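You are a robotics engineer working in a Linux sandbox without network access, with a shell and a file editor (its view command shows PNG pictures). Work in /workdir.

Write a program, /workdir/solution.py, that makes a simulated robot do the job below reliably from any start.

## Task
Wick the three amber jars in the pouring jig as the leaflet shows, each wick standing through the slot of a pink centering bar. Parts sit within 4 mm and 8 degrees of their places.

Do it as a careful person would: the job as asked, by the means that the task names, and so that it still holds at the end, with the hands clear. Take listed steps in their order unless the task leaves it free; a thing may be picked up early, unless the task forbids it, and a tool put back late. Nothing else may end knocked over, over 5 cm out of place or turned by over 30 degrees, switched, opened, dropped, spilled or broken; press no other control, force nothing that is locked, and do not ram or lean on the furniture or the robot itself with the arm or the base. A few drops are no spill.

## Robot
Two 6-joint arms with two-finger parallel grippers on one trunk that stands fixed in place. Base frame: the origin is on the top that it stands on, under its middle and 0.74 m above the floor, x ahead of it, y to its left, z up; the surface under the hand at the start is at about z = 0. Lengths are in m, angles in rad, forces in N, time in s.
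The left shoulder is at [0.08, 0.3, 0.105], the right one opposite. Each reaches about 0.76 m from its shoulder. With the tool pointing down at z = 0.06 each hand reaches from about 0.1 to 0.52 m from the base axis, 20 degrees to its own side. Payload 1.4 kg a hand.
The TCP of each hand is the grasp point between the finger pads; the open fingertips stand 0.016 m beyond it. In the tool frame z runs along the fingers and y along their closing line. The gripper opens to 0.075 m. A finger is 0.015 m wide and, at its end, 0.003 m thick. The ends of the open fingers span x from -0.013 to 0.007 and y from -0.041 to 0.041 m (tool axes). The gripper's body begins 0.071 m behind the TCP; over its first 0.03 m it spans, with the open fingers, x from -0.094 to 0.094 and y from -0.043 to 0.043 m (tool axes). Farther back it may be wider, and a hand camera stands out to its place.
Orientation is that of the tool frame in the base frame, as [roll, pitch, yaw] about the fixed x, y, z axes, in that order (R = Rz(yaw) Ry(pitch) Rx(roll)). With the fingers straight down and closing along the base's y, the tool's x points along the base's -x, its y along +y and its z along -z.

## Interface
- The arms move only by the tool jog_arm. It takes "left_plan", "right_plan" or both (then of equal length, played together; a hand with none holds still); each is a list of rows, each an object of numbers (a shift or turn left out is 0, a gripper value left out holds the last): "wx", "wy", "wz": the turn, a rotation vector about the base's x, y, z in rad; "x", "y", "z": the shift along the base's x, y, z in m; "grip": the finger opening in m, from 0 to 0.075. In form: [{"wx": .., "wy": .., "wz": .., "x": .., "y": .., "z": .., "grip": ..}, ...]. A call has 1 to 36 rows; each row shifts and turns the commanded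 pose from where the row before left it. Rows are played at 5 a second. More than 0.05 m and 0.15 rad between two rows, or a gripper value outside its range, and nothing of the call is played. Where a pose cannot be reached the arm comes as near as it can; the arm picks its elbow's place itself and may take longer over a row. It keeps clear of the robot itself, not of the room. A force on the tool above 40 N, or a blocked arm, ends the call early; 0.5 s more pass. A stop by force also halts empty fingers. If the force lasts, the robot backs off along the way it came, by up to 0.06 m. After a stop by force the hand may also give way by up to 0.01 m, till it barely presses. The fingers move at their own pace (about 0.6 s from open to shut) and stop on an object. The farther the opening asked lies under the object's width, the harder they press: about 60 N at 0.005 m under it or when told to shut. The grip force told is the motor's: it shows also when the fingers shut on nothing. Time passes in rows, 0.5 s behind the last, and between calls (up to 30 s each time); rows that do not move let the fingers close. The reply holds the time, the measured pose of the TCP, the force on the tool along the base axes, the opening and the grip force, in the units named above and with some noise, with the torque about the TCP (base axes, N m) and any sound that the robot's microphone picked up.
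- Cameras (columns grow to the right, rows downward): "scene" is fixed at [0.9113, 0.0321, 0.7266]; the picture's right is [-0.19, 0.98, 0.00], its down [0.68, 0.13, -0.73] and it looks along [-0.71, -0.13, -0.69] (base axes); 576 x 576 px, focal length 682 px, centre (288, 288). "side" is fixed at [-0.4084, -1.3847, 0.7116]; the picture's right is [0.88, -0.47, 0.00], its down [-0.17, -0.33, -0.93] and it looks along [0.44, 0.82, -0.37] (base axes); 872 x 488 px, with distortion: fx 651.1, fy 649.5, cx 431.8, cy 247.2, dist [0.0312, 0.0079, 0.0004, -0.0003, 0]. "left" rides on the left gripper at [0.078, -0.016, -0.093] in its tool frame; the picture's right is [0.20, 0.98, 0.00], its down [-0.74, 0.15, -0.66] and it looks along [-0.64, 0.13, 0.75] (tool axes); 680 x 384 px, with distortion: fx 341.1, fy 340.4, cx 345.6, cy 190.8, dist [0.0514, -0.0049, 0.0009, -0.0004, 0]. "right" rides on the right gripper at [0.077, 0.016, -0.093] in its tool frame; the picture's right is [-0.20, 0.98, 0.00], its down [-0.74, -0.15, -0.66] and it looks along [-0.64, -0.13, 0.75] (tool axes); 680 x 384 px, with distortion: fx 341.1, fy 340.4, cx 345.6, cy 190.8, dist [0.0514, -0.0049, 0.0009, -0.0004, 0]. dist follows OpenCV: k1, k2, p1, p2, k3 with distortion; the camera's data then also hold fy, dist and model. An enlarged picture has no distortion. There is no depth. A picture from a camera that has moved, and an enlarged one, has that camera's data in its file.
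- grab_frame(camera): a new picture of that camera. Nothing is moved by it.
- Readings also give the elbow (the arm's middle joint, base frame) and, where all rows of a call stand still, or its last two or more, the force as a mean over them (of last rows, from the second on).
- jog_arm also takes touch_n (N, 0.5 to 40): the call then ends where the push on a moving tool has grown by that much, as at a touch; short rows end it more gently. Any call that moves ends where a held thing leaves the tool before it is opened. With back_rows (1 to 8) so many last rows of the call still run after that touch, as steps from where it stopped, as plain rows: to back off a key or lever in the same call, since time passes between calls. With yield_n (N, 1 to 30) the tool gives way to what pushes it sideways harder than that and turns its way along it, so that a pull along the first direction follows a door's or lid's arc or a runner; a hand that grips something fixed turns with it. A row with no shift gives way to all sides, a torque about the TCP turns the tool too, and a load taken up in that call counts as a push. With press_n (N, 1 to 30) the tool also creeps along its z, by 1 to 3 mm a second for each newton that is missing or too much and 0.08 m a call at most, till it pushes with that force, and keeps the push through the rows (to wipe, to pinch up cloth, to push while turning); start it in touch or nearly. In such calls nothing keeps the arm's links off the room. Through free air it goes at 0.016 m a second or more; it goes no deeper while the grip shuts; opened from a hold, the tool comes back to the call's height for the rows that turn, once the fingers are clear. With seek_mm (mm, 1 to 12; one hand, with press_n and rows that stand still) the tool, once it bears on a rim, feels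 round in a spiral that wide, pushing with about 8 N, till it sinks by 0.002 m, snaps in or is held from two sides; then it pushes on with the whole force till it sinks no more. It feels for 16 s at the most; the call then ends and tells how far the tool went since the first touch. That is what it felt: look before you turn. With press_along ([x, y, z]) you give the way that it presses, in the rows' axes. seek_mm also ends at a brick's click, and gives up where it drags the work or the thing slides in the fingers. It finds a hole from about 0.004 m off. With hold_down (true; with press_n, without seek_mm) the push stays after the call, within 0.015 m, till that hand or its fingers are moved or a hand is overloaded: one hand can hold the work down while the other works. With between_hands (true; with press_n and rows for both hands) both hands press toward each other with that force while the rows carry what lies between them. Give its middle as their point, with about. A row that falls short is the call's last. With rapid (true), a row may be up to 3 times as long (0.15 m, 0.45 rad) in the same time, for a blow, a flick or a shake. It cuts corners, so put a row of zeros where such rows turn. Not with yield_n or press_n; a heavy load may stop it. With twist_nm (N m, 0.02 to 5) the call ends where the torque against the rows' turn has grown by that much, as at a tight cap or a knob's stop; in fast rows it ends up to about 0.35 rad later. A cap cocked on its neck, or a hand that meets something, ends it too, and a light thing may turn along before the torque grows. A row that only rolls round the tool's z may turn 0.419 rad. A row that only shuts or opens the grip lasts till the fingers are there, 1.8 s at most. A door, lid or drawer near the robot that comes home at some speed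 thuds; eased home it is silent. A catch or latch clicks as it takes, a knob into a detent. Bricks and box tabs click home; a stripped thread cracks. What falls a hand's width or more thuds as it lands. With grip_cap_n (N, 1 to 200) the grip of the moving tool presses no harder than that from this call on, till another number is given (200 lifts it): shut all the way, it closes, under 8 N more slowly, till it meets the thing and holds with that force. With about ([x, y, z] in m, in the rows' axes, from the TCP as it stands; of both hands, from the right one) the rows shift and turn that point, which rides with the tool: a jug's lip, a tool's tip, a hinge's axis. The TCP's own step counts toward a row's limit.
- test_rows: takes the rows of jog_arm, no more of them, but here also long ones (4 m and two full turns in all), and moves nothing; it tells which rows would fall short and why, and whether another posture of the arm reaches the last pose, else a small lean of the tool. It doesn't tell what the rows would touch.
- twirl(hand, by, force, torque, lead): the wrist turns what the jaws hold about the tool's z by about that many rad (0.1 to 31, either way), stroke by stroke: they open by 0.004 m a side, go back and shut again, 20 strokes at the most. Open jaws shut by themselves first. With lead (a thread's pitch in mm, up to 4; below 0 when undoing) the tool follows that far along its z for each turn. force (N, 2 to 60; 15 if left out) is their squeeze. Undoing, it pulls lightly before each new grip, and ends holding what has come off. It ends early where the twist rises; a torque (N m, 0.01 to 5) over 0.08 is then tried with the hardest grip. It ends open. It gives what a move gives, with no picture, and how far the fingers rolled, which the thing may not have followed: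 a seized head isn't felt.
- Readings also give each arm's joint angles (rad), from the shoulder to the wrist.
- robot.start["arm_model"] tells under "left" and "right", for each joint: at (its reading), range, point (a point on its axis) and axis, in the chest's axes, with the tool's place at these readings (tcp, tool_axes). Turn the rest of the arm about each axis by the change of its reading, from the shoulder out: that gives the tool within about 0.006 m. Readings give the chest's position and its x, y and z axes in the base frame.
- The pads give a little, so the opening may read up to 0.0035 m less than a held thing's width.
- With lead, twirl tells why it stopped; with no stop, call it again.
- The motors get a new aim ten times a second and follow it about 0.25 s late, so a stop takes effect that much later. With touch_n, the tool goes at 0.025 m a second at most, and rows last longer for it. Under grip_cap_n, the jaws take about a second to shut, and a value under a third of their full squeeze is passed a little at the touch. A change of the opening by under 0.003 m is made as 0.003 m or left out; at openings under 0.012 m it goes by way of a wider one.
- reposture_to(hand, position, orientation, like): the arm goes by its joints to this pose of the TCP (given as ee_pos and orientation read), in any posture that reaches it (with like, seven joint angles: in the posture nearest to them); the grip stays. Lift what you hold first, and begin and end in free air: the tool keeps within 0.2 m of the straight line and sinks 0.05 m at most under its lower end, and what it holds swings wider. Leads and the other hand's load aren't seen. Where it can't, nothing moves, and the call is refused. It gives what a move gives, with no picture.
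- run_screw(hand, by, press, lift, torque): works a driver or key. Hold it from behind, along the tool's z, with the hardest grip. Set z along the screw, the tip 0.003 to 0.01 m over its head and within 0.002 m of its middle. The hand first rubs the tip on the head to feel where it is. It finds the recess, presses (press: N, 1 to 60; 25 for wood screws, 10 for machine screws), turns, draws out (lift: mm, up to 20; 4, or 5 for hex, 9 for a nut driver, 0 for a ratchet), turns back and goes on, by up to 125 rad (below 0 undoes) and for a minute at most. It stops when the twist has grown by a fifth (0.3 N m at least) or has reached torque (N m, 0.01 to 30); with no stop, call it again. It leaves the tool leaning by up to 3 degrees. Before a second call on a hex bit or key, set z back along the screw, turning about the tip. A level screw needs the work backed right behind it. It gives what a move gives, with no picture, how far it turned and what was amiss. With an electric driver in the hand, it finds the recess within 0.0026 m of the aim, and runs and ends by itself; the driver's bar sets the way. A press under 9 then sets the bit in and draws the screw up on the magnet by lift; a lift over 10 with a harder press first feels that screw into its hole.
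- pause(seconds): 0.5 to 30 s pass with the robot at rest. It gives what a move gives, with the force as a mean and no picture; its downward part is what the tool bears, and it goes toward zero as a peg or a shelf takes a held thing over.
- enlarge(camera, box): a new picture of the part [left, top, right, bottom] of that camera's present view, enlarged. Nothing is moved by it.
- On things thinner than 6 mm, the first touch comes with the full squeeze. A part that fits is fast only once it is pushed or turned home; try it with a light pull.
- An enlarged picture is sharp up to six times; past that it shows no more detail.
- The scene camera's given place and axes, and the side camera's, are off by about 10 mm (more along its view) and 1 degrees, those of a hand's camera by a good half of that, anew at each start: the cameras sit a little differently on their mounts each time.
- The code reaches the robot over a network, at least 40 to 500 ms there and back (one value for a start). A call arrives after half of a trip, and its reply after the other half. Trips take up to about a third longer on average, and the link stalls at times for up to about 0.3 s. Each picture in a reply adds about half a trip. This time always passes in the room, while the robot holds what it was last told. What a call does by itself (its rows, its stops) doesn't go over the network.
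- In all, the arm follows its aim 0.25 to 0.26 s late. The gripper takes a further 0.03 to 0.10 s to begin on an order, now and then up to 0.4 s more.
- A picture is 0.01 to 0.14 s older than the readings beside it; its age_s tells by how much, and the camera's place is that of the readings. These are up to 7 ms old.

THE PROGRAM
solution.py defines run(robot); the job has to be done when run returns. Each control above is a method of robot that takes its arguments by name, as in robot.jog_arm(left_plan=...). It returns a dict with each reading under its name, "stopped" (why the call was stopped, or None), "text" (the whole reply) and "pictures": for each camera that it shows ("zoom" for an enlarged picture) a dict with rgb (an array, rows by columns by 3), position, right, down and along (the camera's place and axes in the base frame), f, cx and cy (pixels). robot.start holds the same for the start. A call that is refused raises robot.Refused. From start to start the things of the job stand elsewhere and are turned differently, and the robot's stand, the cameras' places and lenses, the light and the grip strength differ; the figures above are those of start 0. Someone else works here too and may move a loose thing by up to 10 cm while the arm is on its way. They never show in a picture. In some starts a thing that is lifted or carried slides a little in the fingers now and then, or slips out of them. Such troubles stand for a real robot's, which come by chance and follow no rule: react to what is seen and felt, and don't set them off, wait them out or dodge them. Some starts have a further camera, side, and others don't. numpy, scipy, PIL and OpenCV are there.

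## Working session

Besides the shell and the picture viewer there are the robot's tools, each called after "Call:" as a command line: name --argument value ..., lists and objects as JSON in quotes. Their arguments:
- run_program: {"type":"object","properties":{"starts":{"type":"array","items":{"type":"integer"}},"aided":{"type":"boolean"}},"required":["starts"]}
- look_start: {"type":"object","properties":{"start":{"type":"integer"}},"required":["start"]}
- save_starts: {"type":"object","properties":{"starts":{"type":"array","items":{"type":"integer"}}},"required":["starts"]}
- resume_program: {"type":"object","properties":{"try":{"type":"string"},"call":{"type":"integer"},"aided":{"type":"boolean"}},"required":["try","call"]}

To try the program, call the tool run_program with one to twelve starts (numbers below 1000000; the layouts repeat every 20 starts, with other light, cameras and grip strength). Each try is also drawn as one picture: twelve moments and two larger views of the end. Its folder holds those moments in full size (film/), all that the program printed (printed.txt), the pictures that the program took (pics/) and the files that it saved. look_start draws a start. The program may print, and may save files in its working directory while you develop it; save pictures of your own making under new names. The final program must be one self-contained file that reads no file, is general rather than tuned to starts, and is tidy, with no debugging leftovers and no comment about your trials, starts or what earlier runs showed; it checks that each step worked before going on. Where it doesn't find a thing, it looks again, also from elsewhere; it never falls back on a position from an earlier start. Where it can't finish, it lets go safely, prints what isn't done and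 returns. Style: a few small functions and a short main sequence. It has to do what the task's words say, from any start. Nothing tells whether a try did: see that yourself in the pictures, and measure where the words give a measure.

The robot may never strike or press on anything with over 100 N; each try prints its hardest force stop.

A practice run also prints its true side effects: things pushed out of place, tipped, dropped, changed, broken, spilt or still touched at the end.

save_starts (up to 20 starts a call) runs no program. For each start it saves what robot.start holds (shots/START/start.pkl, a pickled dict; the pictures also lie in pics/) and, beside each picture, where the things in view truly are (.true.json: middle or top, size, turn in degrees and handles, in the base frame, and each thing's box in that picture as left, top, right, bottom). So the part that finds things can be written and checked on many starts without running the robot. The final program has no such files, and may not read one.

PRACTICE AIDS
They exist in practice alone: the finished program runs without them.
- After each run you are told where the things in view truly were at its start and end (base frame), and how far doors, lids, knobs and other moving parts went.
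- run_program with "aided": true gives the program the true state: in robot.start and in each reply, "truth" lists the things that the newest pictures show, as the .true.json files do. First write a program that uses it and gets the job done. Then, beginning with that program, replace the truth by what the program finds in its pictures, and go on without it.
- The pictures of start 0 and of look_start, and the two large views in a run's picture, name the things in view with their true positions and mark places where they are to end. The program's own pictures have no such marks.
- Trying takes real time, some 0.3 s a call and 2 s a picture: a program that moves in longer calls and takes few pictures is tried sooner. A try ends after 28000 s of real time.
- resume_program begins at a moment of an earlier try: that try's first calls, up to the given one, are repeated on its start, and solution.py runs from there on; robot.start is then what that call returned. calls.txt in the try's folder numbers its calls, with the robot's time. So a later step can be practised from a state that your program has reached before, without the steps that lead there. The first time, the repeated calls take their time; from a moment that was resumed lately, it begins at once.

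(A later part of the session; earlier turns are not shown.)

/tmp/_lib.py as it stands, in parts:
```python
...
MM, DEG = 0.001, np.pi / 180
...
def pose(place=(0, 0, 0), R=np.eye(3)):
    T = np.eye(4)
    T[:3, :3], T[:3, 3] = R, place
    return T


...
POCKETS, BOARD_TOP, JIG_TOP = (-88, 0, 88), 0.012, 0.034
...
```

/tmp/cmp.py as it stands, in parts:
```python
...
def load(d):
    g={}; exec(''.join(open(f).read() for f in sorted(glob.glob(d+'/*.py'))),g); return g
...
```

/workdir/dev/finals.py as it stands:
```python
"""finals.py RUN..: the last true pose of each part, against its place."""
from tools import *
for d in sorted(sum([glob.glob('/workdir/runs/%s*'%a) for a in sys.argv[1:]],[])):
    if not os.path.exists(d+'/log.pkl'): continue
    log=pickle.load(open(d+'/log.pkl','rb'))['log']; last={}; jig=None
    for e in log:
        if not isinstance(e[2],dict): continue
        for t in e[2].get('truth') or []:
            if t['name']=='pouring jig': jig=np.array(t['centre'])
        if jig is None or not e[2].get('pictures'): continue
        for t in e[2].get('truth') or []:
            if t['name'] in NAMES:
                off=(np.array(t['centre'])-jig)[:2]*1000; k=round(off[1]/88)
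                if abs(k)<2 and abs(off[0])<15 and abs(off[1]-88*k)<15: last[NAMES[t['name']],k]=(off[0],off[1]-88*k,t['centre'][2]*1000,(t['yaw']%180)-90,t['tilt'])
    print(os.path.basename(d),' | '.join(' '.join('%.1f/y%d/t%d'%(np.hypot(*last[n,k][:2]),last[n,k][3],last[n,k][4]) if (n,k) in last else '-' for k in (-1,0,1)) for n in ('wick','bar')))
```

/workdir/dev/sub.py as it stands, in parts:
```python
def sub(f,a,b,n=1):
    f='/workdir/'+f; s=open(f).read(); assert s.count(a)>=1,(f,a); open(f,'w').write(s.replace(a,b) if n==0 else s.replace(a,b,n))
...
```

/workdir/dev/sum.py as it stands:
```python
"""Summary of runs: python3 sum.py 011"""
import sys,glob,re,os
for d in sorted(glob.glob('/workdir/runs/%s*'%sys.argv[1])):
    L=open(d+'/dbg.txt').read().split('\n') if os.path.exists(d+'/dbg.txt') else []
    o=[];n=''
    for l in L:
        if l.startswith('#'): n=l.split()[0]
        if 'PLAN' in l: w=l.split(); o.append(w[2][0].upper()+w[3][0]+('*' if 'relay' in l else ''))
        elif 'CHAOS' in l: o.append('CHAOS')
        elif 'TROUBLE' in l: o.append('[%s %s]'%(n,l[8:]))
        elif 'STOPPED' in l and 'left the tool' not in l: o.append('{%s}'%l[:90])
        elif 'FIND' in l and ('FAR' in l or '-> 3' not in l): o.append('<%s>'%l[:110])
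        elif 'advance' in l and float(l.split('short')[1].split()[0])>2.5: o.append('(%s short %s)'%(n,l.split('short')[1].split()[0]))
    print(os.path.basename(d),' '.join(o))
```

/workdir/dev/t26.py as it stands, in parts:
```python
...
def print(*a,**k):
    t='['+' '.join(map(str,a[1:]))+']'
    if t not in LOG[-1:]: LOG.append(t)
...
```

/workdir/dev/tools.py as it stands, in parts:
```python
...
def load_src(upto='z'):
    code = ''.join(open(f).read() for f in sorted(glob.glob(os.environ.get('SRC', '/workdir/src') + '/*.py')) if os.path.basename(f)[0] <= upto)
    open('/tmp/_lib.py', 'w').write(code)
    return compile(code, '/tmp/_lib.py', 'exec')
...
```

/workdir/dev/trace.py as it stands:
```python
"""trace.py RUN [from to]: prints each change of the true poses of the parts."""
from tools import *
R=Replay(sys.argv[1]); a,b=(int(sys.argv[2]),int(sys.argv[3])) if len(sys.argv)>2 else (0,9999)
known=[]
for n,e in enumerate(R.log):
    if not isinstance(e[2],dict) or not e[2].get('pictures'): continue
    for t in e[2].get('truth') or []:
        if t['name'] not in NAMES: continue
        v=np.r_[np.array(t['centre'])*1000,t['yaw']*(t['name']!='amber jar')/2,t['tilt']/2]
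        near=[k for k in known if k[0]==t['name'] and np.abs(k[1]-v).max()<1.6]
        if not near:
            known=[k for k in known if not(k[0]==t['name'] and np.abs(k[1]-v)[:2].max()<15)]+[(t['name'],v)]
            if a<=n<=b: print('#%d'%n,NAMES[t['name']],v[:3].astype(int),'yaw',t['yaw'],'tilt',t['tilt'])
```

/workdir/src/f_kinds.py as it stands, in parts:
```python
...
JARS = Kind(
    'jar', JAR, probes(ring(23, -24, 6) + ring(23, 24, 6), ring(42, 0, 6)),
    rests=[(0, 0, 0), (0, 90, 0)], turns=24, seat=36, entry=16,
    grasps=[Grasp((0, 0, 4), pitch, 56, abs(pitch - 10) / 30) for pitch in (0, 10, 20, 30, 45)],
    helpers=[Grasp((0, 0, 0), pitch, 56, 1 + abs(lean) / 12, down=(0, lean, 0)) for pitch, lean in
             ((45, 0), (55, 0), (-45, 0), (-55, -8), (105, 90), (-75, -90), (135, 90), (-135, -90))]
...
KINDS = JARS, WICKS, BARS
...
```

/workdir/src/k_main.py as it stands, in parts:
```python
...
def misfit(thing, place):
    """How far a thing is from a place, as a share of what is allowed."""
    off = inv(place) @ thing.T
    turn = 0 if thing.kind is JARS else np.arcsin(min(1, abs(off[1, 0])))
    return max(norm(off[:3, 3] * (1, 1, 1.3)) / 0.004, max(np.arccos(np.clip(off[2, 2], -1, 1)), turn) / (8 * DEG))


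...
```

Call:
run_program --starts '[244,246,247,249,252,253,245,243]' --aided true

```text
start 244: the program ran to its end; ended at 899 s after 854 calls; force stops 0; side effects: none; picture: runs/034_start244/film.png
truly, at the start (base frame, m): amber jar middle [0.338, 0.248, 0.042], turned 26.0 degrees; wooden wick middle [0.395, 0.065, 0.058], turned -82.0 degrees; centering bar middle [0.314, -0.213, 0.02], turned -158.0 degrees; amber jar middle [0.452, 0.184, 0.042], turned -140.0 degrees; wooden wick middle [0.395, 0.005, 0.058], turned -100.0 degrees; centering bar middle [0.201, -0.173, 0.015], turned -65.0 degrees; amber jar middle [0.483, 0.101, 0.042], turned -95.0 degrees; wooden wick middle [0.395, -0.055, 0.058], turned -87.0 degrees; centering bar middle [0.472, -0.227, 0.018], turned 68.0 degrees; yellow tea towel middle [0.363, -0.392, 0.008], its own corners [[0.211, -0.347, 0.001], [0.213, -0.478, 0.001], [0.258, -0.437, 0.006], [0.424, -0.284, 0.001]], 35% lying open; wicking board middle [0.355, 0.03, 0.01], turned -90.0 degrees; pouring jig middle [0.28, 0.03, 0.023], turned -90.0 degrees; leaflet middle [0.634, 0.02, 0.133], turned -89.0 degrees
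truly, at the end (base frame, m): amber jar middle [0.28, 0.119, 0.048], turned -12.0 degrees; wooden wick middle [0.28, 0.119, 0.069], turned -92.0 degrees; centering bar middle [0.28, -0.059, 0.081], turned -90.0 degrees; amber jar middle [0.28, 0.029, 0.048], turned -177.0 degrees; wooden wick middle [0.279, 0.029, 0.07], turned -83.0 degrees; centering bar middle [0.281, 0.119, 0.081], turned -90.0 degrees; amber jar middle [0.28, -0.059, 0.048], turned -126.0 degrees; wooden wick middle [0.281, -0.058, 0.069], turned -90.0 degrees; centering bar middle [0.28, 0.029, 0.081], turned 90.0 degrees; yellow tea towel middle [0.363, -0.392, 0.008], its own corners [[0.211, -0.347, 0.001], [0.213, -0.478, 0.001], [0.258, -0.437, 0.006], [0.424, -0.284, 0.001]], 35% lying open; wicking board middle [0.355, 0.03, 0.01], turned -90.0 degrees; leaflet middle [0.634, 0.02, 0.133], turned -89.0 degrees; pouring jig middle [0.28, 0.03, 0.023], turned -90.0 degrees
All jars are in place.
All wicks are in place.
All bars are in place.
cpu 130 s, calls 854, pictures 283

start 246: the program ran to its end; ended at 860 s after 879 calls; force stops 0; side effects: none; picture: runs/034_start246/film.png
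truly, at the start (base frame, m): amber jar middle [0.299, 0.211, 0.03], turned 106.0 degrees; wooden wick middle [0.345, -0.035, 0.058], turned -82.0 degrees; centering bar middle [0.275, -0.282, 0.02], turned -119.0 degrees; amber jar middle [0.412, 0.07, 0.042], turned 21.0 degrees; wooden wick middle [0.345, -0.095, 0.058], turned -100.0 degrees; centering bar middle [0.176, -0.335, 0.015], turned -60.0 degrees; amber jar middle [0.426, -0.052, 0.042], turned -9.0 degrees; wooden wick middle [0.345, -0.155, 0.058], turned -87.0 degrees; centering bar middle [0.409, -0.33, 0.017], turned 66.0 degrees; yellow tea towel middle [0.313, -0.492, 0.008], its own corners [[0.161, -0.447, 0.001], [0.163, -0.578, 0.001], [0.208, -0.537, 0.006], [0.374, -0.384, 0.001]], 35% lying open; wicking board middle [0.305, -0.07, 0.01], turned -90.0 degrees; leaflet middle [0.575, -0.07, 0.133], turned -90.0 degrees; pouring jig middle [0.23, -0.07, 0.023], turned -90.0 degrees
truly, at the end (base frame, m): amber jar middle [0.23, -0.071, 0.048], turned 64.0 degrees; wooden wick middle [0.23, -0.07, 0.069], turned -90.0 degrees; centering bar middle [0.231, -0.159, 0.081], turned -90.0 degrees; amber jar middle [0.23, 0.017, 0.048], turned -1.0 degrees; wooden wick middle [0.231, -0.158, 0.069], turned -90.0 degrees; centering bar middle [0.23, -0.071, 0.081], turned 90.0 degrees; amber jar middle [0.23, -0.159, 0.048], turned 40.0 degrees; wooden wick middle [0.23, 0.018, 0.069], turned -90.0 degrees; centering bar middle [0.23, 0.017, 0.081], turned -90.0 degrees; yellow tea towel middle [0.313, -0.492, 0.008], its own corners [[0.161, -0.447, 0.001], [0.163, -0.578, 0.001], [0.208, -0.537, 0.006], [0.374, -0.384, 0.001]], 35% lying open; wicking board middle [0.305, -0.07, 0.01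], turned -90.0 degrees; leaflet middle [0.575, -0.07, 0.133], turned -90.0 degrees; pouring jig middle [0.23, -0.07, 0.023], turned -90.0 degrees
All jars are in place.
All wicks are in place.
All bars are in place.
cpu 129 s, calls 879, pictures 265

start 247: the program ran to its end; ended at 928 s after 859 calls; force stops 0; side effects: none; picture: runs/034_start247/film.png
truly, at the start (base frame, m): amber jar middle [0.309, 0.304, 0.036], turned 78.0 degrees; wooden wick middle [0.395, 0.065, 0.058], turned -82.0 degrees; centering bar middle [0.338, -0.234, 0.016], turned 60.0 degrees; amber jar middle [0.474, -0.056, 0.042], turned -143.0 degrees; wooden wick middle [0.395, 0.005, 0.058], turned -100.0 degrees; centering bar middle [0.191, -0.033, 0.012], turned -94.0 degrees; amber jar middle [0.472, 0.176, 0.042], turned -180.0 degrees; wooden wick middle [0.395, -0.055, 0.058], turned -87.0 degrees; centering bar middle [0.476, -0.2, 0.02], turned 105.0 degrees; yellow tea towel middle [0.363, -0.392, 0.008], its own corners [[0.211, -0.347, 0.001], [0.213, -0.478, 0.001], [0.258, -0.437, 0.006], [0.424, -0.284, 0.001]], 35% lying open; wicking board middle [0.355, 0.03, 0.01], turned -90.0 degrees; pouring jig middle [0.28, 0.03, 0.023], turned -90.0 degrees; leaflet middle [0.632, 0.006, 0.133], turned -91.0 degrees
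truly, at the end (base frame, m): amber jar middle [0.28, 0.029, 0.048], turned 16.0 degrees; wooden wick middle [0.281, 0.118, 0.069], turned -90.0 degrees; centering bar middle [0.281, 0.029, 0.081], turned 90.0 degrees; amber jar middle [0.28, -0.059, 0.048], turned -130.0 degrees; wooden wick middle [0.28, 0.03, 0.069], turned -90.0 degrees; centering bar middle [0.28, 0.119, 0.081], turned -90.0 degrees; amber jar middle [0.281, 0.119, 0.048], turned 143.0 degrees; wooden wick middle [0.281, -0.058, 0.069], turned -90.0 degrees; centering bar middle [0.281, -0.059, 0.081], turned -90.0 degrees; yellow tea towel middle [0.363, -0.392, 0.008], its own corners [[0.211, -0.347, 0.001], [0.213, -0.478, 0.001], [0.258, -0.437, 0.006], [0.424, -0.284, 0.001]], 35% lying open; wicking board middle [0.355, 0.03, 0.01], turned -90.0 degrees; leaflet middle [0.632, 0.006, 0.133], turned -91.0 degrees; pouring jig middle [0.28, 0.03, 0.023], turned -90.0 degrees
All jars are in place.
All wicks are in place.
All bars are in place.
cpu 145 s, calls 859, pictures 283

start 249: the program ran to its end; ended at 773 s after 936 calls; force stops 0; side effects: none; picture: runs/034_start249/film.png
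truly, at the start (base frame, m): amber jar middle [0.266, 0.229, 0.042], turned -90.0 degrees; wooden wick middle [0.345, 0.015, 0.058], turned -82.0 degrees; centering bar middle [0.23, -0.22, 0.02], turned -87.0 degrees; amber jar middle [0.327, 0.112, 0.042], turned -120.0 degrees; wooden wick middle [0.345, -0.045, 0.058], turned -100.0 degrees; centering bar middle [0.169, -0.225, 0.02], turned 105.0 degrees; amber jar middle [0.327, -0.18, 0.042], turned 103.0 degrees; wooden wick middle [0.345, -0.105, 0.058], turned -87.0 degrees; centering bar middle [0.386, -0.056, 0.02], turned -95.0 degrees; yellow tea towel middle [0.313, -0.442, 0.008], its own corners [[0.161, -0.397, 0.001], [0.163, -0.528, 0.001], [0.208, -0.487, 0.006], [0.374, -0.334, 0.001]], 35% lying open; wicking board middle [0.305, -0.02, 0.01], turned -90.0 degrees; leaflet middle [0.581, -0.026, 0.133], turned -89.0 degrees; pouring jig middle [0.23, -0.02, 0.023], turned -90.0 degrees
truly, at the end (base frame, m): amber jar middle [0.23, -0.021, 0.048], turned -150.0 degrees; wooden wick middle [0.231, 0.068, 0.069], turned -90.0 degrees; centering bar middle [0.23, -0.021, 0.081], turned -90.0 degrees; amber jar middle [0.23, 0.069, 0.048], turned -136.0 degrees; wooden wick middle [0.23, -0.108, 0.069], turned -89.0 degrees; centering bar middle [0.229, -0.109, 0.081], turned 90.0 degrees; amber jar middle [0.23, -0.109, 0.048], turned 147.0 degrees; wooden wick middle [0.23, -0.02, 0.069], turned -90.0 degrees; centering bar middle [0.23, 0.069, 0.081], turned -90.0 degrees; yellow tea towel middle [0.313, -0.442, 0.008], its own corners [[0.161, -0.397, 0.001], [0.163, -0.528, 0.001], [0.208, -0.487, 0.006], [0.374, -0.334, 0.001]], 35% lying open; wicking board middle [0.305, -0.02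, 0.01], turned -90.0 degrees; leaflet middle [0.581, -0.026, 0.133], turned -89.0 degrees; pouring jig middle [0.23, -0.02, 0.023], turned -90.0 degrees
All jars are in place.
All wicks are in place.
All bars are in place.
cpu 123 s, calls 936, pictures 275

start 252: the program ran to its end; ended at 957 s after 881 calls; force stops 0; side effects: none; picture: runs/034_start252/film.png
truly, at the start (base frame, m): amber jar middle [0.316, 0.278, 0.042], turned 72.0 degrees; wooden wick middle [0.395, 0.065, 0.058], turned -82.0 degrees; centering bar middle [0.255, -0.237, 0.008], turned -179.0 degrees; amber jar middle [0.37, 0.185, 0.042], turned -177.0 degrees; wooden wick middle [0.395, 0.005, 0.058], turned -100.0 degrees; centering bar middle [0.34, -0.237, 0.015], turned -60.0 degrees; amber jar middle [0.472, 0.141, 0.042], turned -144.0 degrees; wooden wick middle [0.395, -0.055, 0.058], turned -87.0 degrees; centering bar middle [0.435, -0.2, 0.02], turned 39.0 degrees; yellow tea towel middle [0.363, -0.392, 0.008], its own corners [[0.211, -0.347, 0.001], [0.213, -0.478, 0.001], [0.258, -0.437, 0.006], [0.424, -0.284, 0.001]], 35% lying open; wicking board middle [0.355, 0.03, 0.01], turned -90.0 degrees; pouring jig middle [0.28, 0.03, 0.023], turned -90.0 degrees; leaflet middle [0.625, 0.03, 0.133], turned -90.0 degrees
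truly, at the end (base frame, m): amber jar middle [0.28, 0.031, 0.048], turned 25.0 degrees; wooden wick middle [0.28, 0.118, 0.069], turned -90.0 degrees; centering bar middle [0.281, -0.059, 0.081], turned -90.0 degrees; amber jar middle [0.281, 0.117, 0.048], turned -172.0 degrees; wooden wick middle [0.281, 0.031, 0.069], turned -90.0 degrees; centering bar middle [0.281, 0.117, 0.081], turned 90.0 degrees; amber jar middle [0.281, -0.059, 0.048], turned 161.0 degrees; wooden wick middle [0.281, -0.058, 0.069], turned -92.0 degrees; centering bar middle [0.28, 0.031, 0.081], turned 90.0 degrees; yellow tea towel middle [0.363, -0.392, 0.008], its own corners [[0.211, -0.347, 0.001], [0.213, -0.478, 0.001], [0.258, -0.437, 0.006], [0.424, -0.284, 0.001]], 35% lying open; wicking board middle [0.355, 0.03, 0.01], turned -90.0 degrees; leaflet middle [0.625, 0.03, 0.133], turned -90.0 degrees; pouring jig middle [0.28, 0.03, 0.023], turned -90.0 degrees
Trouble: a jar has been moved
Trouble: the bar does not go down
All jars are in place.
All wicks are in place.
All bars are in place.
cpu 155 s, calls 881, pictures 341

start 253: the program ran to its end; ended at 951 s after 784 calls; force stops 0; side effects: none; picture: runs/034_start253/film.png
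truly, at the start (base frame, m): amber jar middle [0.283, 0.272, 0.042], turned -66.0 degrees; wooden wick middle [0.395, 0.065, 0.058], turned -82.0 degrees; centering bar middle [0.267, -0.229, 0.017], turned 84.0 degrees; amber jar middle [0.385, 0.23, 0.042], turned -90.0 degrees; wooden wick middle [0.395, 0.005, 0.058], turned -100.0 degrees; centering bar middle [0.329, -0.192, 0.02], turned 90.0 degrees; amber jar middle [0.462, 0.194, 0.042], turned -14.0 degrees; wooden wick middle [0.395, -0.055, 0.058], turned -87.0 degrees; centering bar middle [0.46, -0.015, 0.02], turned -9.0 degrees; yellow tea towel middle [0.363, -0.392, 0.008], its own corners [[0.211, -0.347, 0.001], [0.213, -0.478, 0.001], [0.258, -0.437, 0.006], [0.424, -0.284, 0.001]], 35% lying open; wicking board middle [0.355, 0.03, 0.01], turned -90.0 degrees; pouring jig middle [0.28, 0.03, 0.023], turned -90.0 degrees; leaflet middle [0.633, 0.035, 0.133], turned -89.0 degrees
truly, at the end (base frame, m): amber jar middle [0.28, -0.059, 0.048], turned -125.0 degrees; wooden wick middle [0.28, 0.118, 0.069], turned -90.0 degrees; centering bar middle [0.28, -0.059, 0.081], turned 90.0 degrees; amber jar middle [0.281, 0.119, 0.048], turned -110.0 degrees; wooden wick middle [0.281, 0.03, 0.069], turned -91.0 degrees; centering bar middle [0.281, 0.029, 0.081], turned 90.0 degrees; amber jar middle [0.28, 0.029, 0.048], turned -54.0 degrees; wooden wick middle [0.281, -0.058, 0.069], turned -90.0 degrees; centering bar middle [0.28, 0.119, 0.081], turned -90.0 degrees; yellow tea towel middle [0.363, -0.392, 0.008], its own corners [[0.211, -0.347, 0.001], [0.213, -0.478, 0.001], [0.258, -0.437, 0.006], [0.424, -0.284, 0.001]], 35% lying open; wicking board middle [0.355, 0.03, 0.01],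 turned -90.0 degrees; leaflet middle [0.633, 0.035, 0.133], turned -89.0 degrees; pouring jig middle [0.28, 0.03, 0.023], turned -90.0 degrees
All jars are in place.
All wicks are in place.
All bars are in place.
cpu 126 s, calls 784, pictures 275

start 245: the program ran to its end; ended at 933 s after 779 calls; force stops 0; side effects: none; picture: runs/034_start245/film.png
truly, at the start (base frame, m): amber jar middle [0.285, 0.23, 0.042], turned -90.0 degrees; wooden wick middle [0.395, 0.065, 0.058], turned -82.0 degrees; centering bar middle [0.306, -0.19, 0.02], turned -176.0 degrees; amber jar middle [0.455, 0.192, 0.042], turned 55.0 degrees; wooden wick middle [0.395, 0.005, 0.058], turned -100.0 degrees; centering bar middle [0.191, -0.209, 0.011], turned 50.0 degrees; amber jar middle [0.352, 0.315, 0.03], turned 85.0 degrees; wooden wick middle [0.395, -0.055, 0.058], turned -87.0 degrees; centering bar middle [0.412, -0.138, 0.02], turned 93.0 degrees; yellow tea towel middle [0.363, -0.392, 0.008], its own corners [[0.211, -0.347, 0.001], [0.213, -0.478, 0.001], [0.258, -0.437, 0.006], [0.424, -0.284, 0.001]], 35% lying open; wicking board middle [0.355, 0.03, 0.01], turned -90.0 degrees; pouring jig middle [0.28, 0.03, 0.023], turned -90.0 degrees; leaflet middle [0.63, -0.008, 0.133], turned -91.0 degrees
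truly, at the end (base frame, m): amber jar middle [0.28, -0.059, 0.048], turned -125.0 degrees; wooden wick middle [0.28, 0.03, 0.069], turned -90.0 degrees; centering bar middle [0.28, 0.029, 0.081], turned -90.0 degrees; amber jar middle [0.28, 0.029, 0.048], turned 25.0 degrees; wooden wick middle [0.28, 0.118, 0.069], turned -90.0 degrees; centering bar middle [0.281, 0.119, 0.081], turned 90.0 degrees; amber jar middle [0.281, 0.119, 0.048], turned 49.0 degrees; wooden wick middle [0.279, -0.058, 0.069], turned -90.0 degrees; centering bar middle [0.28, -0.059, 0.081], turned 90.0 degrees; yellow tea towel middle [0.363, -0.392, 0.008], its own corners [[0.211, -0.347, 0.001], [0.213, -0.478, 0.001], [0.258, -0.437, 0.006], [0.424, -0.284, 0.001]], 35% lying open; leaflet middle [0.63, -0.008, 0.133], turned -91.0 degrees; wicking board middle [0.355, 0.03, 0.01], turned -90.0 degrees; pouring jig middle [0.28, 0.03, 0.023], turned -90.0 degrees
Trouble: a jar slipped out of the fingers
All jars are in place.
All wicks are in place.
All bars are in place.
cpu 125 s, calls 779, pictures 268

start 243: the program ran to its end; ended at 750 s after 760 calls; force stops 0; side effects: none; picture: runs/034_start243/film.png
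truly, at the start (base frame, m): amber jar middle [0.135, 0.008, 0.03], turned 134.0 degrees; wooden wick middle [0.345, 0.015, 0.058], turned -82.0 degrees; centering bar middle [0.266, -0.24, 0.02], turned -179.0 degrees; amber jar middle [0.332, 0.092, 0.042], turned 72.0 degrees; wooden wick middle [0.345, -0.045, 0.058], turned -100.0 degrees; centering bar middle [0.147, -0.169, 0.008], turned 83.0 degrees; amber jar middle [0.428, -0.056, 0.042], turned -100.0 degrees; wooden wick middle [0.345, -0.105, 0.058], turned -87.0 degrees; centering bar middle [0.409, -0.23, 0.02], turned -99.0 degrees; yellow tea towel middle [0.313, -0.442, 0.008], its own corners [[0.161, -0.397, 0.001], [0.163, -0.528, 0.001], [0.208, -0.487, 0.006], [0.374, -0.334, 0.001]], 35% lying open; wicking board middle [0.305, -0.02, 0.01], turned -90.0 degrees; leaflet middle [0.58, -0.034, 0.133], turned -91.0 degrees; pouring jig middle [0.23, -0.02, 0.023], turned -90.0 degrees
truly, at the end (base frame, m): amber jar middle [0.23, -0.109, 0.048], turned 99.0 degrees; wooden wick middle [0.23, 0.069, 0.069], turned -90.0 degrees; centering bar middle [0.231, -0.021, 0.081], turned -90.0 degrees; amber jar middle [0.23, 0.069, 0.048], turned 80.0 degrees; wooden wick middle [0.231, -0.021, 0.069], turned -91.0 degrees; centering bar middle [0.23, 0.069, 0.081], turned 90.0 degrees; amber jar middle [0.231, -0.021, 0.048], turned -42.0 degrees; wooden wick middle [0.229, -0.108, 0.069], turned -90.0 degrees; centering bar middle [0.23, -0.109, 0.081], turned -90.0 degrees; yellow tea towel middle [0.313, -0.442, 0.008], its own corners [[0.161, -0.397, 0.001], [0.163, -0.528, 0.001], [0.208, -0.487, 0.006], [0.374, -0.334, 0.001]], 35% lying open; wicking board middle [0.305, -0.02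, 0.01], turned -90.0 degrees; leaflet middle [0.58, -0.034, 0.133], turned -91.0 degrees; pouring jig middle [0.23, -0.02, 0.023], turned -90.0 degrees
All jars are in place.
All wicks are in place.
All bars are in place.
cpu 124 s, calls 760, pictures 246
```

```bash
cd /workdir; python3 dev/sum.py 034; python3 dev/finals.py 034; grep -c FORCED runs/034*/dbg.txt; for d in runs/034*; do echo -n "$(basename $d) "; grep -E "look hand [^ ]+ [^ ]+ [^ ]+ [^ ]+ [^ ]+ \| wick.*z(69|70)\)" $d/dbg.txt | sed -E 's/.*wick ([0-9.]+) err\(([-0-9.]+) ([-0-9.]+) ([-0-9.]+) (y[-0-9]+).*/\1\5/' | tr '\n' ' '; echo; done; python3 dev/trace.py 034_start244 | tail -32
```

```text
034_start243 Rj Lj Rj Rw Lw Rw Rb Rb Rb* Rw Rb Lb
034_start244 Lj Lj Lj Lw Rw Lw Rb Rb* Rw Rb Lb Rb
034_start245 Lj Lj [#101 a jar slipped out of the fingers] Lj Lj Lw Lw Rw Rb Rb Lb Lb* Lw Lb
034_start246 Lj Rj Lj Rw Rw Rw Rb Rb* Rw Rb Rb Rb
034_start247 Lj Lj Rj Lw Rw Lw Rb (#381 short 3.0) (#383 short 2.6) Rb Lb* Lb Lb* Lw Lb
034_start249 Rj Lj Lj Rw Lw Rw Rb Rb* Rw Rb (#703 short 3.1) (#705 short 3.7) Rb Lb
034_start252 Lj [#38 a jar has been moved] Lj Lj Lj Lw Rw Lw Rb Lb* Lw Lb (#571 short 9.9) (#588 short 9.6) (#606 short 10.0) [#606 the bar does not go down] Lw Lb Rb Rb
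034_start253 Lj Lj Lj Lw Rw Lw Rb (#398 short 2.7) (#442 short 3.1) Rb Lb Lb* Lw Lb
034_start243 1.0/y0/t0 1.4/y-1/t0 1.0/y0/t0 | 1.0/y0/t0 1.4/y0/t0 1.0/y0/t0
034_start244 1.0/y0/t0 1.4/y7/t5 1.0/y-2/t0 | 1.0/y0/t0 1.0/y0/t0 1.4/y0/t0
034_start245 1.0/y0/t0 0.0/y0/t0 0.0/y0/t1 | 1.0/y0/t0 1.0/y0/t0 1.4/y0/t0
034_start246 1.0/y0/t0 0.0/y0/t1 0.0/y0/t1 | 1.4/y0/t0 1.0/y0/t0 1.0/y0/t0
034_start247 1.0/y0/t0 0.0/y0/t1 1.0/y0/t0 | 1.4/y0/t0 1.4/y0/t0 1.0/y0/t0
034_start249 0.0/y1/t0 0.0/y0/t1 1.0/y0/t0 | 1.4/y0/t0 1.0/y0/t0 1.0/y0/t0
034_start252 1.0/y-2/t1 1.4/y0/t0 0.0/y0/t0 | 1.4/y0/t0 1.0/y0/t0 1.4/y0/t0
034_start253 1.0/y0/t2 1.0/y-1/t0 0.0/y0/t1 | 1.0/y0/t0 1.4/y0/t0 1.0/y0/t0
runs/034_start243/dbg.txt:1
runs/034_start244/dbg.txt:1
runs/034_start245/dbg.txt:1
runs/034_start246/dbg.txt:1
runs/034_start247/dbg.txt:1
runs/034_start249/dbg.txt:1
runs/034_start252/dbg.txt:1
runs/034_start253/dbg.txt:1
034_start243 0.83y-1 0.72y1 0.82y-1 0.91y-0 0.94y-1 0.78y3 0.82y-1 0.83y-1 0.94y-0 0.73y1 
034_start244 0.73y-0 0.78y0 0.78y-0 0.94y-0 0.77y2 0.82y-0 0.77y-0 0.90y1 0.76y1 0.81y-1 
034_start245 0.69y-0 0.73y0 0.85y-2 0.91y-1 0.86y-1 0.83y1 0.72y-0 0.70y-0 0.71y0 0.84y1 0.88y-2 
034_start246 0.82y-1 0.80y-2 0.78y-1 0.91y-1 0.81y0 0.81y0 0.81y-1 0.92y-1 0.90y-1 0.92y-1 
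034_start247 0.71y-0 0.81y-1 0.74y0 0.91y-0 0.86y-0 0.81y-0 0.73y0 0.73y0 0.73y-0 0.81y-0 
034_start249 0.80y-1 0.74y0 0.78y-1 0.90y0 0.78y1 0.80y-0 0.80y-1 0.87y0 0.89y-0 0.82y-1 
034_start252 0.65y0 0.79y-0 0.71y-0 0.86y-1 0.72y0 0.73y0 0.70y0 0.68y0 0.68y1 0.69y0 0.87y1 0.88y-0 0.91y0 0.77y-0 
034_start253 0.76y1 0.84y-1 0.78y0 0.92y0 0.91y-0 0.84y0 0.73y-0 0.71y-0 0.74y1 0.83y0 
#129 jar [280  29  48] yaw -177.0 tilt 0
#155 jar [279 -57  78] yaw -126.0 tilt 0
#164 jar [280 -59  71] yaw -126.0 tilt 1
#180 jar [280 -58  48] yaw -126.0 tilt 0
#208 wick [278 118 140] yaw -89.0 tilt 0
#217 wick [280 117 134] yaw -90.0 tilt 0
#240 wick [280 118  69] yaw -90.0 tilt 0
#266 wick [281 -58 135] yaw -90.0 tilt 1
#297 wick [279 -59  69] yaw -90.0 tilt 0
#324 wick [279  32 135] yaw -90.0 tilt 1
#332 wick [280  29 134] yaw -89.0 tilt 0
#355 wick [280  29  69] yaw -90.0 tilt 0
#413 bar [278 -57 140] yaw -92.0 tilt 3
#420 bar [279 -59 131] yaw -90.0 tilt 0
#446 bar [280 -59  81] yaw -90.0 tilt 0
#477 bar [ 383 -171   34] yaw -155.0 tilt 0
#485 bar [ 384 -170   28] yaw -156.0 tilt 1
#512 bar [ 385 -170   20] yaw -156.0 tilt 0
#538 wick [281 -57 138] yaw -90.0 tilt 0
#546 wick [280 -58 134] yaw -90.0 tilt 0
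#570 wick [281 -59  69] yaw -90.0 tilt 0
#630 bar [279 -58 135] yaw -90.0 tilt 0
#637 bar [281 -58 132] yaw -90.0 tilt 0
#663 bar [280 -59  81] yaw -90.0 tilt 0
#729 bar [282 122 136] yaw -90.0 tilt 2
#738 bar [280 118 132] yaw -90.0 tilt 0
#766 bar [281 119  81] yaw -90.0 tilt 0
#795 bar [277  30 139] yaw 90.0 tilt 1
#802 bar [281  29 132] yaw 90.0 tilt 0
#810 bar [279  27 132] yaw 90.0 tilt 0
#836 wick [279  29  70] yaw -83.0 tilt 5
#836 bar [280  29  81] yaw 90.0 tilt 0
```

```bash
cd /workdir; tail -24 runs/034_start244/dbg.txt | cut -c1-330; cd dev; python3 snap.py 034_start244 839
```

```text
#782 #784   settle [0.2 -0.9 0.3|0.2 0.1 0.1]
#784   look hand [-0.0 -0.3 -0.1|0.0 -0.0 -0.0] | bar 0.89 err(0.6 0.1 -0.3 y0 t22/22 z18) d[-0.3 0.1 -0.2|0.1 -0.1 -0.1]
#787 #792   advance short 0.5 [-0.4 -0.2 -0.5|0.2 0.1 -0.1]
#793   grip 0.0 -> 23.4 [-0.5 -0.3 -0.1|-0.1 -0.3 0.0]
#796   fix True [0.6 0.3 0.4|-0.0 0.2 0.0]
#796   look hand [0.3 0.1 -0.2|-0.0 0.0 0.0] | bar 0.77 err(-0.2 -0.0 -0.3 y-0 t1/1 z139) held[-0.1 0.2 -1.7|-0.3 0.6 0.3] | jar 0.94 err(0.1 0.3 0.1 t0/0 z48) d[0.1 -0.1 0.1|-0.2 -0.1 0.0] | wick 0.70 err(-0.1 0.5 -0.0 y-0 t0/0 z69) d[0.1 -0.2 -0.0|0.1 -0.0 -0.0]
#799 #802   settle [0.1 0.1 -0.2|0.1 0.0 -0.0]
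#802   look hand [0.0 -0.6 -0.4|0.1 -0.1 0.0] | bar 0.73 err(-0.6 0.2 0.5 y-0 t0/0 z132) held[-0.1 0.1 -1.7|-0.3 0.5 0.3] | jar 0.93 err(0.1 0.3 0.1 t0/0 z48) d[-0.0 0.1 0.1|-0.2 -0.1 0.0] | wick 0.69 err(-0.3 -0.9 -0.2 y-0 t0/0 z69) d[1.5 -0.2 -0.2|0.3 0.0 -0.0]
#805 #810   settle [0.5 1.1 0.1|-0.1 -0.1 0.1]
#810   look hand [0.0 -0.2 -0.2|0.0 0.0 0.0] | bar 0.77 err(-0.4 -0.4 -0.1 y-0 t0/0 z132) held[-0.2 0.2 -1.6|-0.2 0.5 0.4] | jar 0.94 err(0.1 0.3 0.1 t0/0 z48) d[0.0 -0.1 0.1|-0.2 -0.1 0.0] | wick 0.72 err(-0.1 0.9 -0.2 y-0 t2/0 z69) d[-1.8 0.2 -0.2|0.6 2.2 -0.0]
#813 #818   advance short 0.5 [-0.3 -0.6 -0.5|-0.0 0.0 -0.2]
#818 #824   advance short -0.1 [-0.2 -0.0 0.2|0.1 0.0 0.2]
#824 #827   advance short -0.3 [0.4 -0.6 0.2|-0.0 -0.2 -0.1]
#827 #830   advance short -0.2 [0.8 0.6 1.0|0.1 -0.2 0.0]
#830 #832   advance short -0.3 [-1.4 -0.1 0.3|0.2 -0.5 -0.2]
#832 #833   advance short 0.1 [0.1 -0.1 0.0|0.1 0.2 -0.1]
#834   grip 35.0 -> 35.6 [1.4 0.7 0.3|-0.1 0.4 0.1]
#836   look hand [-0.5 0.9 0.5|-0.1 -0.0 -0.1] | bar 0.80 err(0.2 -0.1 0.2 y-0 t0/0 z81) d[-1.0 -0.1 0.3|-0.0 -0.2 -0.2]
#839   look hand [0.1 0.1 -0.1|0.1 -0.0 -0.0] | wick 0.81 err(0.9 0.3 -0.4 y-1 t4/5 z70) d[-0.7 0.1 0.6|3.5 -0.0 5.9]
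#844   grip 75.0 -> 74.6 [0.1 0.6 -0.2|-0.2 -0.2 0.3]
#845   fix True [-0.3 0.1 0.4|0.0 0.0 -0.0]
#845   look hand [0.1 0.2 0.1|0.1 -0.0 -0.0] | jar 0.93 err(0.4 -0.1 0.1 t0/0 z48) d[-1.0 0.3 0.1|0.1 0.0 0.0] | wick 0.79 err(0.2 -0.1 0.2 y1 t0/0 z69) d[0.0 0.0 0.1|-0.2 0.3 -0.0] | bar 0.77 err(0.1 -0.2 0.0 y0 t0/0 z81) d[0.1 0.1 0.1|0.3 0.2 -0.1]
#848   look hand [0.0 -0.0 -0.1|-0.0 -0.0 0.0] | jar 0.77 err(-0.3 0.2 -0.1 t3/0 z48) d[-0.1 -0.4 -0.2|1.9 -1.9 0.0] | wick 0.82 err(0.8 0.0 -0.2 y-1 t4/5 z70) d[-0.3 0.1 0.2|3.7 0.1 0.0] | bar 0.75 err(0.1 -0.1 0.0 y-0 t0/0 z81) d[0.0 0.1 -0.2|-0.4 -0.1 0.0]
#851   look hand [0.0 -0.1 0.0|-0.0 -0.0 0.0] | jar 0.94 err(0.1 0.1 0.2 t0/0 z48) d[-0.1 -0.1 0.1|0.0 0.0 0.0] | wick 0.86 err(-0.2 -0.2 0.1 y1 t0/0 z69) d[0.1 -0.1 -0.1|-0.0 0.2 0.0] | bar 0.78 err(0.4 -0.1 0.1 y0 t0/0 z81) d[0.0 -0.1 0.0|-0.2 0.0 0.1]
#839   look hand [0.1 0.1 -0.1|0.1 -0.0 -0.0] | wick 0.81 err(0.9 0.3 -0.4 y-1 t4/5 z70) d[-0.7 0.1 0.6|3.5 -0.0 5.9]
```

```bash
cd /workdir/dev; cat > t53.py <<'EOF'
from tools import *
exec(load_src('k'))
import collections
st=collections.defaultdict(dict)
for d in sorted(sum([glob.glob('/workdir/runs/%s*'%a) for a in sys.argv[1:]],[])):
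    for s in pickle.load(open(d+'/log.pkl','rb'))['snaps']:
        if s['what']!='refresh': continue
        for t in s['things']:
            k=KINDS[t['kind']]
            for x in POCKETS:
                off=inv(s['jig']@pose((x*MM,0,k.seat)))@t['local']
                if not t['held'] and norm(off[:3,3])<0.006:
                    tilt=np.degrees(np.arccos(np.clip(off[2,2],-1,1))); turn=0 if k is JARS else np.degrees(np.arcsin(min(1,abs(off[1,0]))))
                    key=(os.path.basename(d),x); v=np.array([norm(off[:3,3]*(1,1,1.3))*1000,np.hypot(tilt,turn)])
                    if not 8.5<turn<12: st[k.name][key]=np.maximum(st[k.name].get(key,v),v)
for k,v in st.items():
    a=np.array(list(v.values())); print(k,len(a),'mm',np.sort(a[:,0])[-12:],'deg',np.sort(a[:,1])[-12:])
EOF
python3 t53.py 030 031 032 033 034; python3 t53.py 034
```

```text
jar 120 mm [1.21 1.22 1.22 1.28 1.3  1.3  1.31 1.4  1.42 1.47 1.59 1.7 ] deg [  2.09   2.09   2.12   2.13   2.16   2.16   2.19   2.21   2.22   2.25   2.37 179.64]
wick 120 mm [1.76 1.78 1.85 1.9  1.98 2.01 2.15 2.21 2.51 3.2  4.08 5.73] deg [1.33 1.38 1.42 1.51 1.6  1.64 1.82 1.94 2.1  6.85 7.9  8.24]
bar 120 mm [1.31 1.33 1.35 1.36 1.37 1.45 1.46 1.54 1.61 1.62 1.68 3.88] deg [0.8  0.83 0.85 0.86 0.87 0.91 1.13 1.14 1.34 3.   4.2  5.6 ]
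jar 24 mm [0.91 0.93 0.94 0.94 0.95 0.95 0.96 1.07 1.18 1.3  1.42 1.7 ] deg [0.55 0.95 1.18 1.28 1.56 1.77 1.77 1.87 1.89 2.13 2.16 2.25]
wick 24 mm [1.07 1.14 1.3  1.35 1.37 1.41 1.44 1.63 1.72 2.21 4.08 5.73] deg [1.33 1.38 1.42 1.51 1.6  1.64 1.82 1.94 2.1  6.85 7.9  8.24]
bar 24 mm [1.13 1.13 1.16 1.17 1.21 1.23 1.25 1.28 1.31 1.35 1.54 1.61] deg [0.39 0.43 0.45 0.46 0.48 0.54 0.58 0.58 0.58 0.61 0.73 1.34]
```

```bash
cd /workdir; python3 - <<'EOF'
import sys; sys.path.insert(0,'dev')
from sub import sub
sub('src/k_main.py',"""    \"\"\"How far a thing is from a place, as a share of what is allowed.\"\"\"
    off = inv(place) @ thing.T
    turn = 0 if thing.kind is JARS else np.arcsin(min(1, abs(off[1, 0])))
    return max(norm(off[:3, 3] * (1, 1, 1.3)) / 0.004, max(np.arccos(np.clip(off[2, 2], -1, 1)), turn) / (8 * DEG))
""","""    \"\"\"How far a thing is from a place, as a share of what is allowed; its height and its angle count for more.\"\"\"
    off = inv(place) @ thing.T
    tilt = np.arccos(np.clip(off[2, 2], -1, 1))
    turn = 0 if thing.kind is JARS else np.arcsin(min(1, abs(off[1, 0])))
    return max(norm(off[:3, 3] * (1, 1, 1.3)) / 0.004, 1.3 * np.hypot(tilt, turn) / (8 * DEG))
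""")
EOF
grep -n "does not go down" -B36 runs/034_start252/dbg.txt | cut -c1-300; python3 dev/trace.py 034_start252 | sed -n 28,50p
```

```text
180-#492 #494   settle [-0.4 -0.2 -0.2|-0.0 -0.0 -0.2]
181-#494   look hand [0.4 -0.6 -0.1|0.1 -0.1 0.1] | wick 0.73 err(-0.1 0.2 -0.1 y0 t0/0 z69) d[0.0 0.0 -0.0|0.0 -0.1 0.1]
182-#497 #503   advance short -1.3 [0.2 -0.1 1.3|-0.2 0.0 -0.1]
183-#504   grip 0.0 -> 0.6 [-0.3 -0.4 0.2|0.1 -0.1 0.0]
184-#507   fix True [0.4 -0.2 -0.2|0.0 0.0 0.1]
185-#507   look hand [0.0 -0.2 -0.0|-0.0 -0.0 0.0] | wick 0.64 err(-0.4 -0.3 -0.2 y-0 t1/0 z138) held[0.0 -0.0 -1.5|0.0 -0.4 -0.2] | jar 0.96 err(0.5 0.4 -0.1 t0/0 z48) d[-0.3 -1.5 -0.1|0.2 -0.1 -0.0]
186-#510 #512   settle [-0.2 0.4 0.2|-0.3 0.4 -0.1]
187-#512   look hand [0.1 -0.1 0.0|0.0 -0.0 0.0] | wick 0.61 err(0.0 0.5 -0.3 y0 t0/1 z134) held[-0.0 -0.1 -1.4|-0.0 -0.4 -0.2] | jar 0.96 err(0.5 0.3 -0.0 t1/0 z48) d[0.1 -0.1 -0.0|0.7 -0.9 -0.0]
188-#515 #532   advance short 0.4 [0.0 -0.1 -0.4|0.0 0.0 -0.1]
189-#533   grip 12.8 -> 12.6 [-1.0 -0.3 0.2|0.1 0.0 -0.1]
190-#535   look hand [-0.5 0.2 0.3|-0.0 0.0 -0.0] | wick 0.70 err(-0.4 0.2 -0.1 y0 t0/0 z69) d[-0.4 0.7 -0.5|-0.1 -0.0 0.0]
191-#541   grip 75.0 -> 75.0 [-0.4 -0.6 0.1|0.2 0.0 -0.0]
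192-#542   fix True [0.3 0.0 -0.0|-0.1 -0.0 0.0]
193-#542 PLAN left bar [387. 225.  20.] -> [282. 114.  81.]  g4 cost 2.0
194-#543   grip 42.0 -> 42.0 [-0.1 0.0 -0.1|-0.1 -0.0 0.0]
195-#545   fix False [0.0 0.0 0.0|-0.0 -0.0 0.0]
196-#546   look hand [-0.3 0.2 0.3|0.0 -0.0 -0.0] | bar 0.82 err(0.2 0.4 0.2 y0 t0/0 z20) d[-0.0 0.0 0.1|0.2 0.2 0.0]
197-#549 #550   settle [1.0 -0.5 0.3|-0.1 -0.2 -0.4]
198-#550   look hand [-0.1 0.2 -0.2|0.0 -0.0 -0.0] | bar 0.89 err(0.2 0.4 0.2 y0 t0/0 z20) d[0.0 -0.0 -0.1|-0.4 0.1 0.1]
199-#553 #558   advance short -0.8 [-0.4 -0.2 0.8|-0.1 0.1 0.2]
200-#559   grip 0.0 -> 23.5 [-0.2 -0.4 0.6|-0.1 -0.0 0.0]
201-#562   fix True [0.5 0.5 0.1|-0.2 0.1 -0.1]
202-#562   look hand [0.5 -0.1 0.2|-0.1 -0.1 0.0] | bar 0.75 err(-0.9 0.2 -0.5 y-0 t0/0 z137) held[-0.8 -0.2 -2.0|0.0 -0.3 -0.4] | wick 0.52 err(0.8 -5.6 0.4 y0 t1/0 z69) d[5.4 1.1 0.4|0.3 -0.5 -0.0] | jar 1.10 err(-0.5 -0.2 -0.1 t0/0 z48) d[0.1 -0.1 -0.1|0.1 0.1 -0.0]
203-#565 #568   settle [-0.3 0.4 0.3|0.1 -0.2 0.0]
204-#568   look hand [-0.5 -0.5 -0.0|-0.0 -0.1 0.1] | bar 0.73 err(-0.6 -0.1 -0.2 y-0 t0/0 z132) held[-0.8 -0.2 -2.0|-0.1 -0.4 -0.3] | wick 0.57 err(0.7 -5.4 0.4 y0 t0/0 z69) d[-0.2 -0.1 0.4|0.1 -0.3 -0.0] | jar 1.09 err(-0.6 -0.1 -0.2 t0/0 z48) d[-0.1 0.1 -0.2|0.0 -0.0 -0.0]
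205-#571 #574   advance short 9.9 [-1.8 -0.6 -9.8|-0.2 -0.3 -0.1]
206-#577   fix True [-0.1 -0.4 0.1|0.1 0.0 0.0]
207-#577   look hand [-0.3 -0.2 0.4|-0.1 -0.0 0.0] | bar 0.74 err(-0.8 0.4 -0.2 y0 t0/0 z134) held[-0.8 -0.2 -1.9|-0.1 -0.3 -0.4] | wick 0.56 err(0.9 -5.7 0.4 y0 t1/0 z69) d[0.2 0.2 0.4|0.2 -1.0 0.0] | jar 1.08 err(-0.5 -0.1 -0.1 t0/0 z48) d[0.1 0.0 -0.1|0.0 0.0 -0.0]
208-#580 #585   settle [-1.0 0.1 -0.3|-0.1 0.0 0.1]
209-#585   look hand [0.4 0.3 0.0|-0.0 -0.1 -0.0] | bar 0.75 err(-0.8 -0.3 -0.5 y0 t0/0 z133) held[-0.7 -0.2 -2.1|-0.2 -0.3 -0.5] | wick 0.56 err(0.8 -5.6 0.4 y0 t0/0 z69) d[-0.0 -0.1 0.4|0.2 -0.2 0.0] | jar 1.09 err(-0.6 -0.2 -0.1 t0/0 z48) d[-0.0 -0.1 -0.1|0.1 0.1 -0.0]
210-#588 #592   advance short 9.6 [-1.3 0.2 -9.5|-0.3 -0.3 -0.1]
211-#595   fix True [-0.3 -0.2 -0.3|0.1 -0.0 0.1]
212-#595   look hand [-0.4 -0.2 0.2|-0.1 -0.0 0.0] | bar 0.74 err(0.0 0.5 0.1 y0 t0/0 z134) held[-0.8 -0.2 -1.9|-0.1 -0.3 -0.4] | wick 0.56 err(1.0 -5.5 0.4 y0 t0/0 z69) d[-0.1 0.2 0.4|0.2 -0.4 0.0] | jar 1.10 err(-0.5 -0.1 -0.1 t0/0 z48) d[-0.0 0.1 -0.1|0.0 -0.0 -0.0]
213-#598 #603   settle [0.4 0.5 0.1|-0.1 -0.1 0.0]
214-#603   look hand [0.2 0.1 0.1|-0.0 -0.0 -0.0] | bar 0.75 err(-0.5 -0.6 -0.3 y0 t0/0 z132) held[-0.7 -0.2 -2.0|-0.2 -0.3 -0.5] | wick 0.55 err(0.9 -5.5 0.4 y0 t0/0 z69) d[0.0 -0.1 0.4|0.1 -0.2 0.0] | jar 1.09 err(-0.5 -0.2 -0.1 t0/0 z48) d[0.0 -0.1 -0.1|0.1 0.0 -0.0]
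215-#606 #609   advance short 10.0 [-1.6 0.0 -9.8|-0.3 -0.1 -0.1]
216:TROUBLE the bar does not go down
#361 wick [281  30  69] yaw -90.0 tilt 0
#389 bar [279  28 139] yaw 90.0 tilt 1
#398 bar [280  30 132] yaw 90.0 tilt 0
#435 bar [280  29  81] yaw 90.0 tilt 0
#463 jar [279  29  48] yaw 25.0 tilt 0
#463 wick [279  29  69] yaw -91.0 tilt 0
#463 bar [385 228  32] yaw 179.0 tilt 1
#469 bar [385 231  29] yaw -180.0 tilt 0
#478 bar [385 229  20] yaw -179.0 tilt 0
#506 wick [280  31 138] yaw -90.0 tilt 0
#512 wick [280  30 134] yaw -90.0 tilt 1
#535 wick [281  30  69] yaw -90.0 tilt 0
#561 bar [280 119 137] yaw 91.0 tilt 0
#568 bar [281 112 132] yaw 90.0 tilt 0
#576 bar [281 118 134] yaw 90.0 tilt 0
#585 bar [282 113 133] yaw 90.0 tilt 0
#594 bar [281 116 134] yaw 90.0 tilt 0
#603 bar [282 114 132] yaw 90.0 tilt 0
#619 bar [384 230  20] yaw 180.0 tilt 0
#646 wick [280 118 138] yaw -89.0 tilt 0
#653 wick [280 118 134] yaw -90.0 tilt 0
#676 wick [280 118  69] yaw -90.0 tilt 0
#703 bar [279  34 137] yaw 91.0 tilt 0
```

```bash
cd /workdir/dev; export OMP_NUM_THREADS=1; python3 snap.py 034_start252 562
```

```text
#562   look hand [0.5 -0.1 0.2|-0.1 -0.1 0.0] | bar 0.75 err(-0.9 0.2 -0.5 y-0 t0/0 z137) held[-0.8 -0.2 -2.0|0.0 -0.3 -0.4] | wick 0.52 err(0.8 -5.6 0.4 y0 t1/0 z69) d[5.4 1.1 0.4|0.3 -0.5 -0.0] | jar 1.10 err(-0.5 -0.2 -0.1 t0/0 z48) d[0.1 -0.1 -0.1|0.1 0.1 -0.0]
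```

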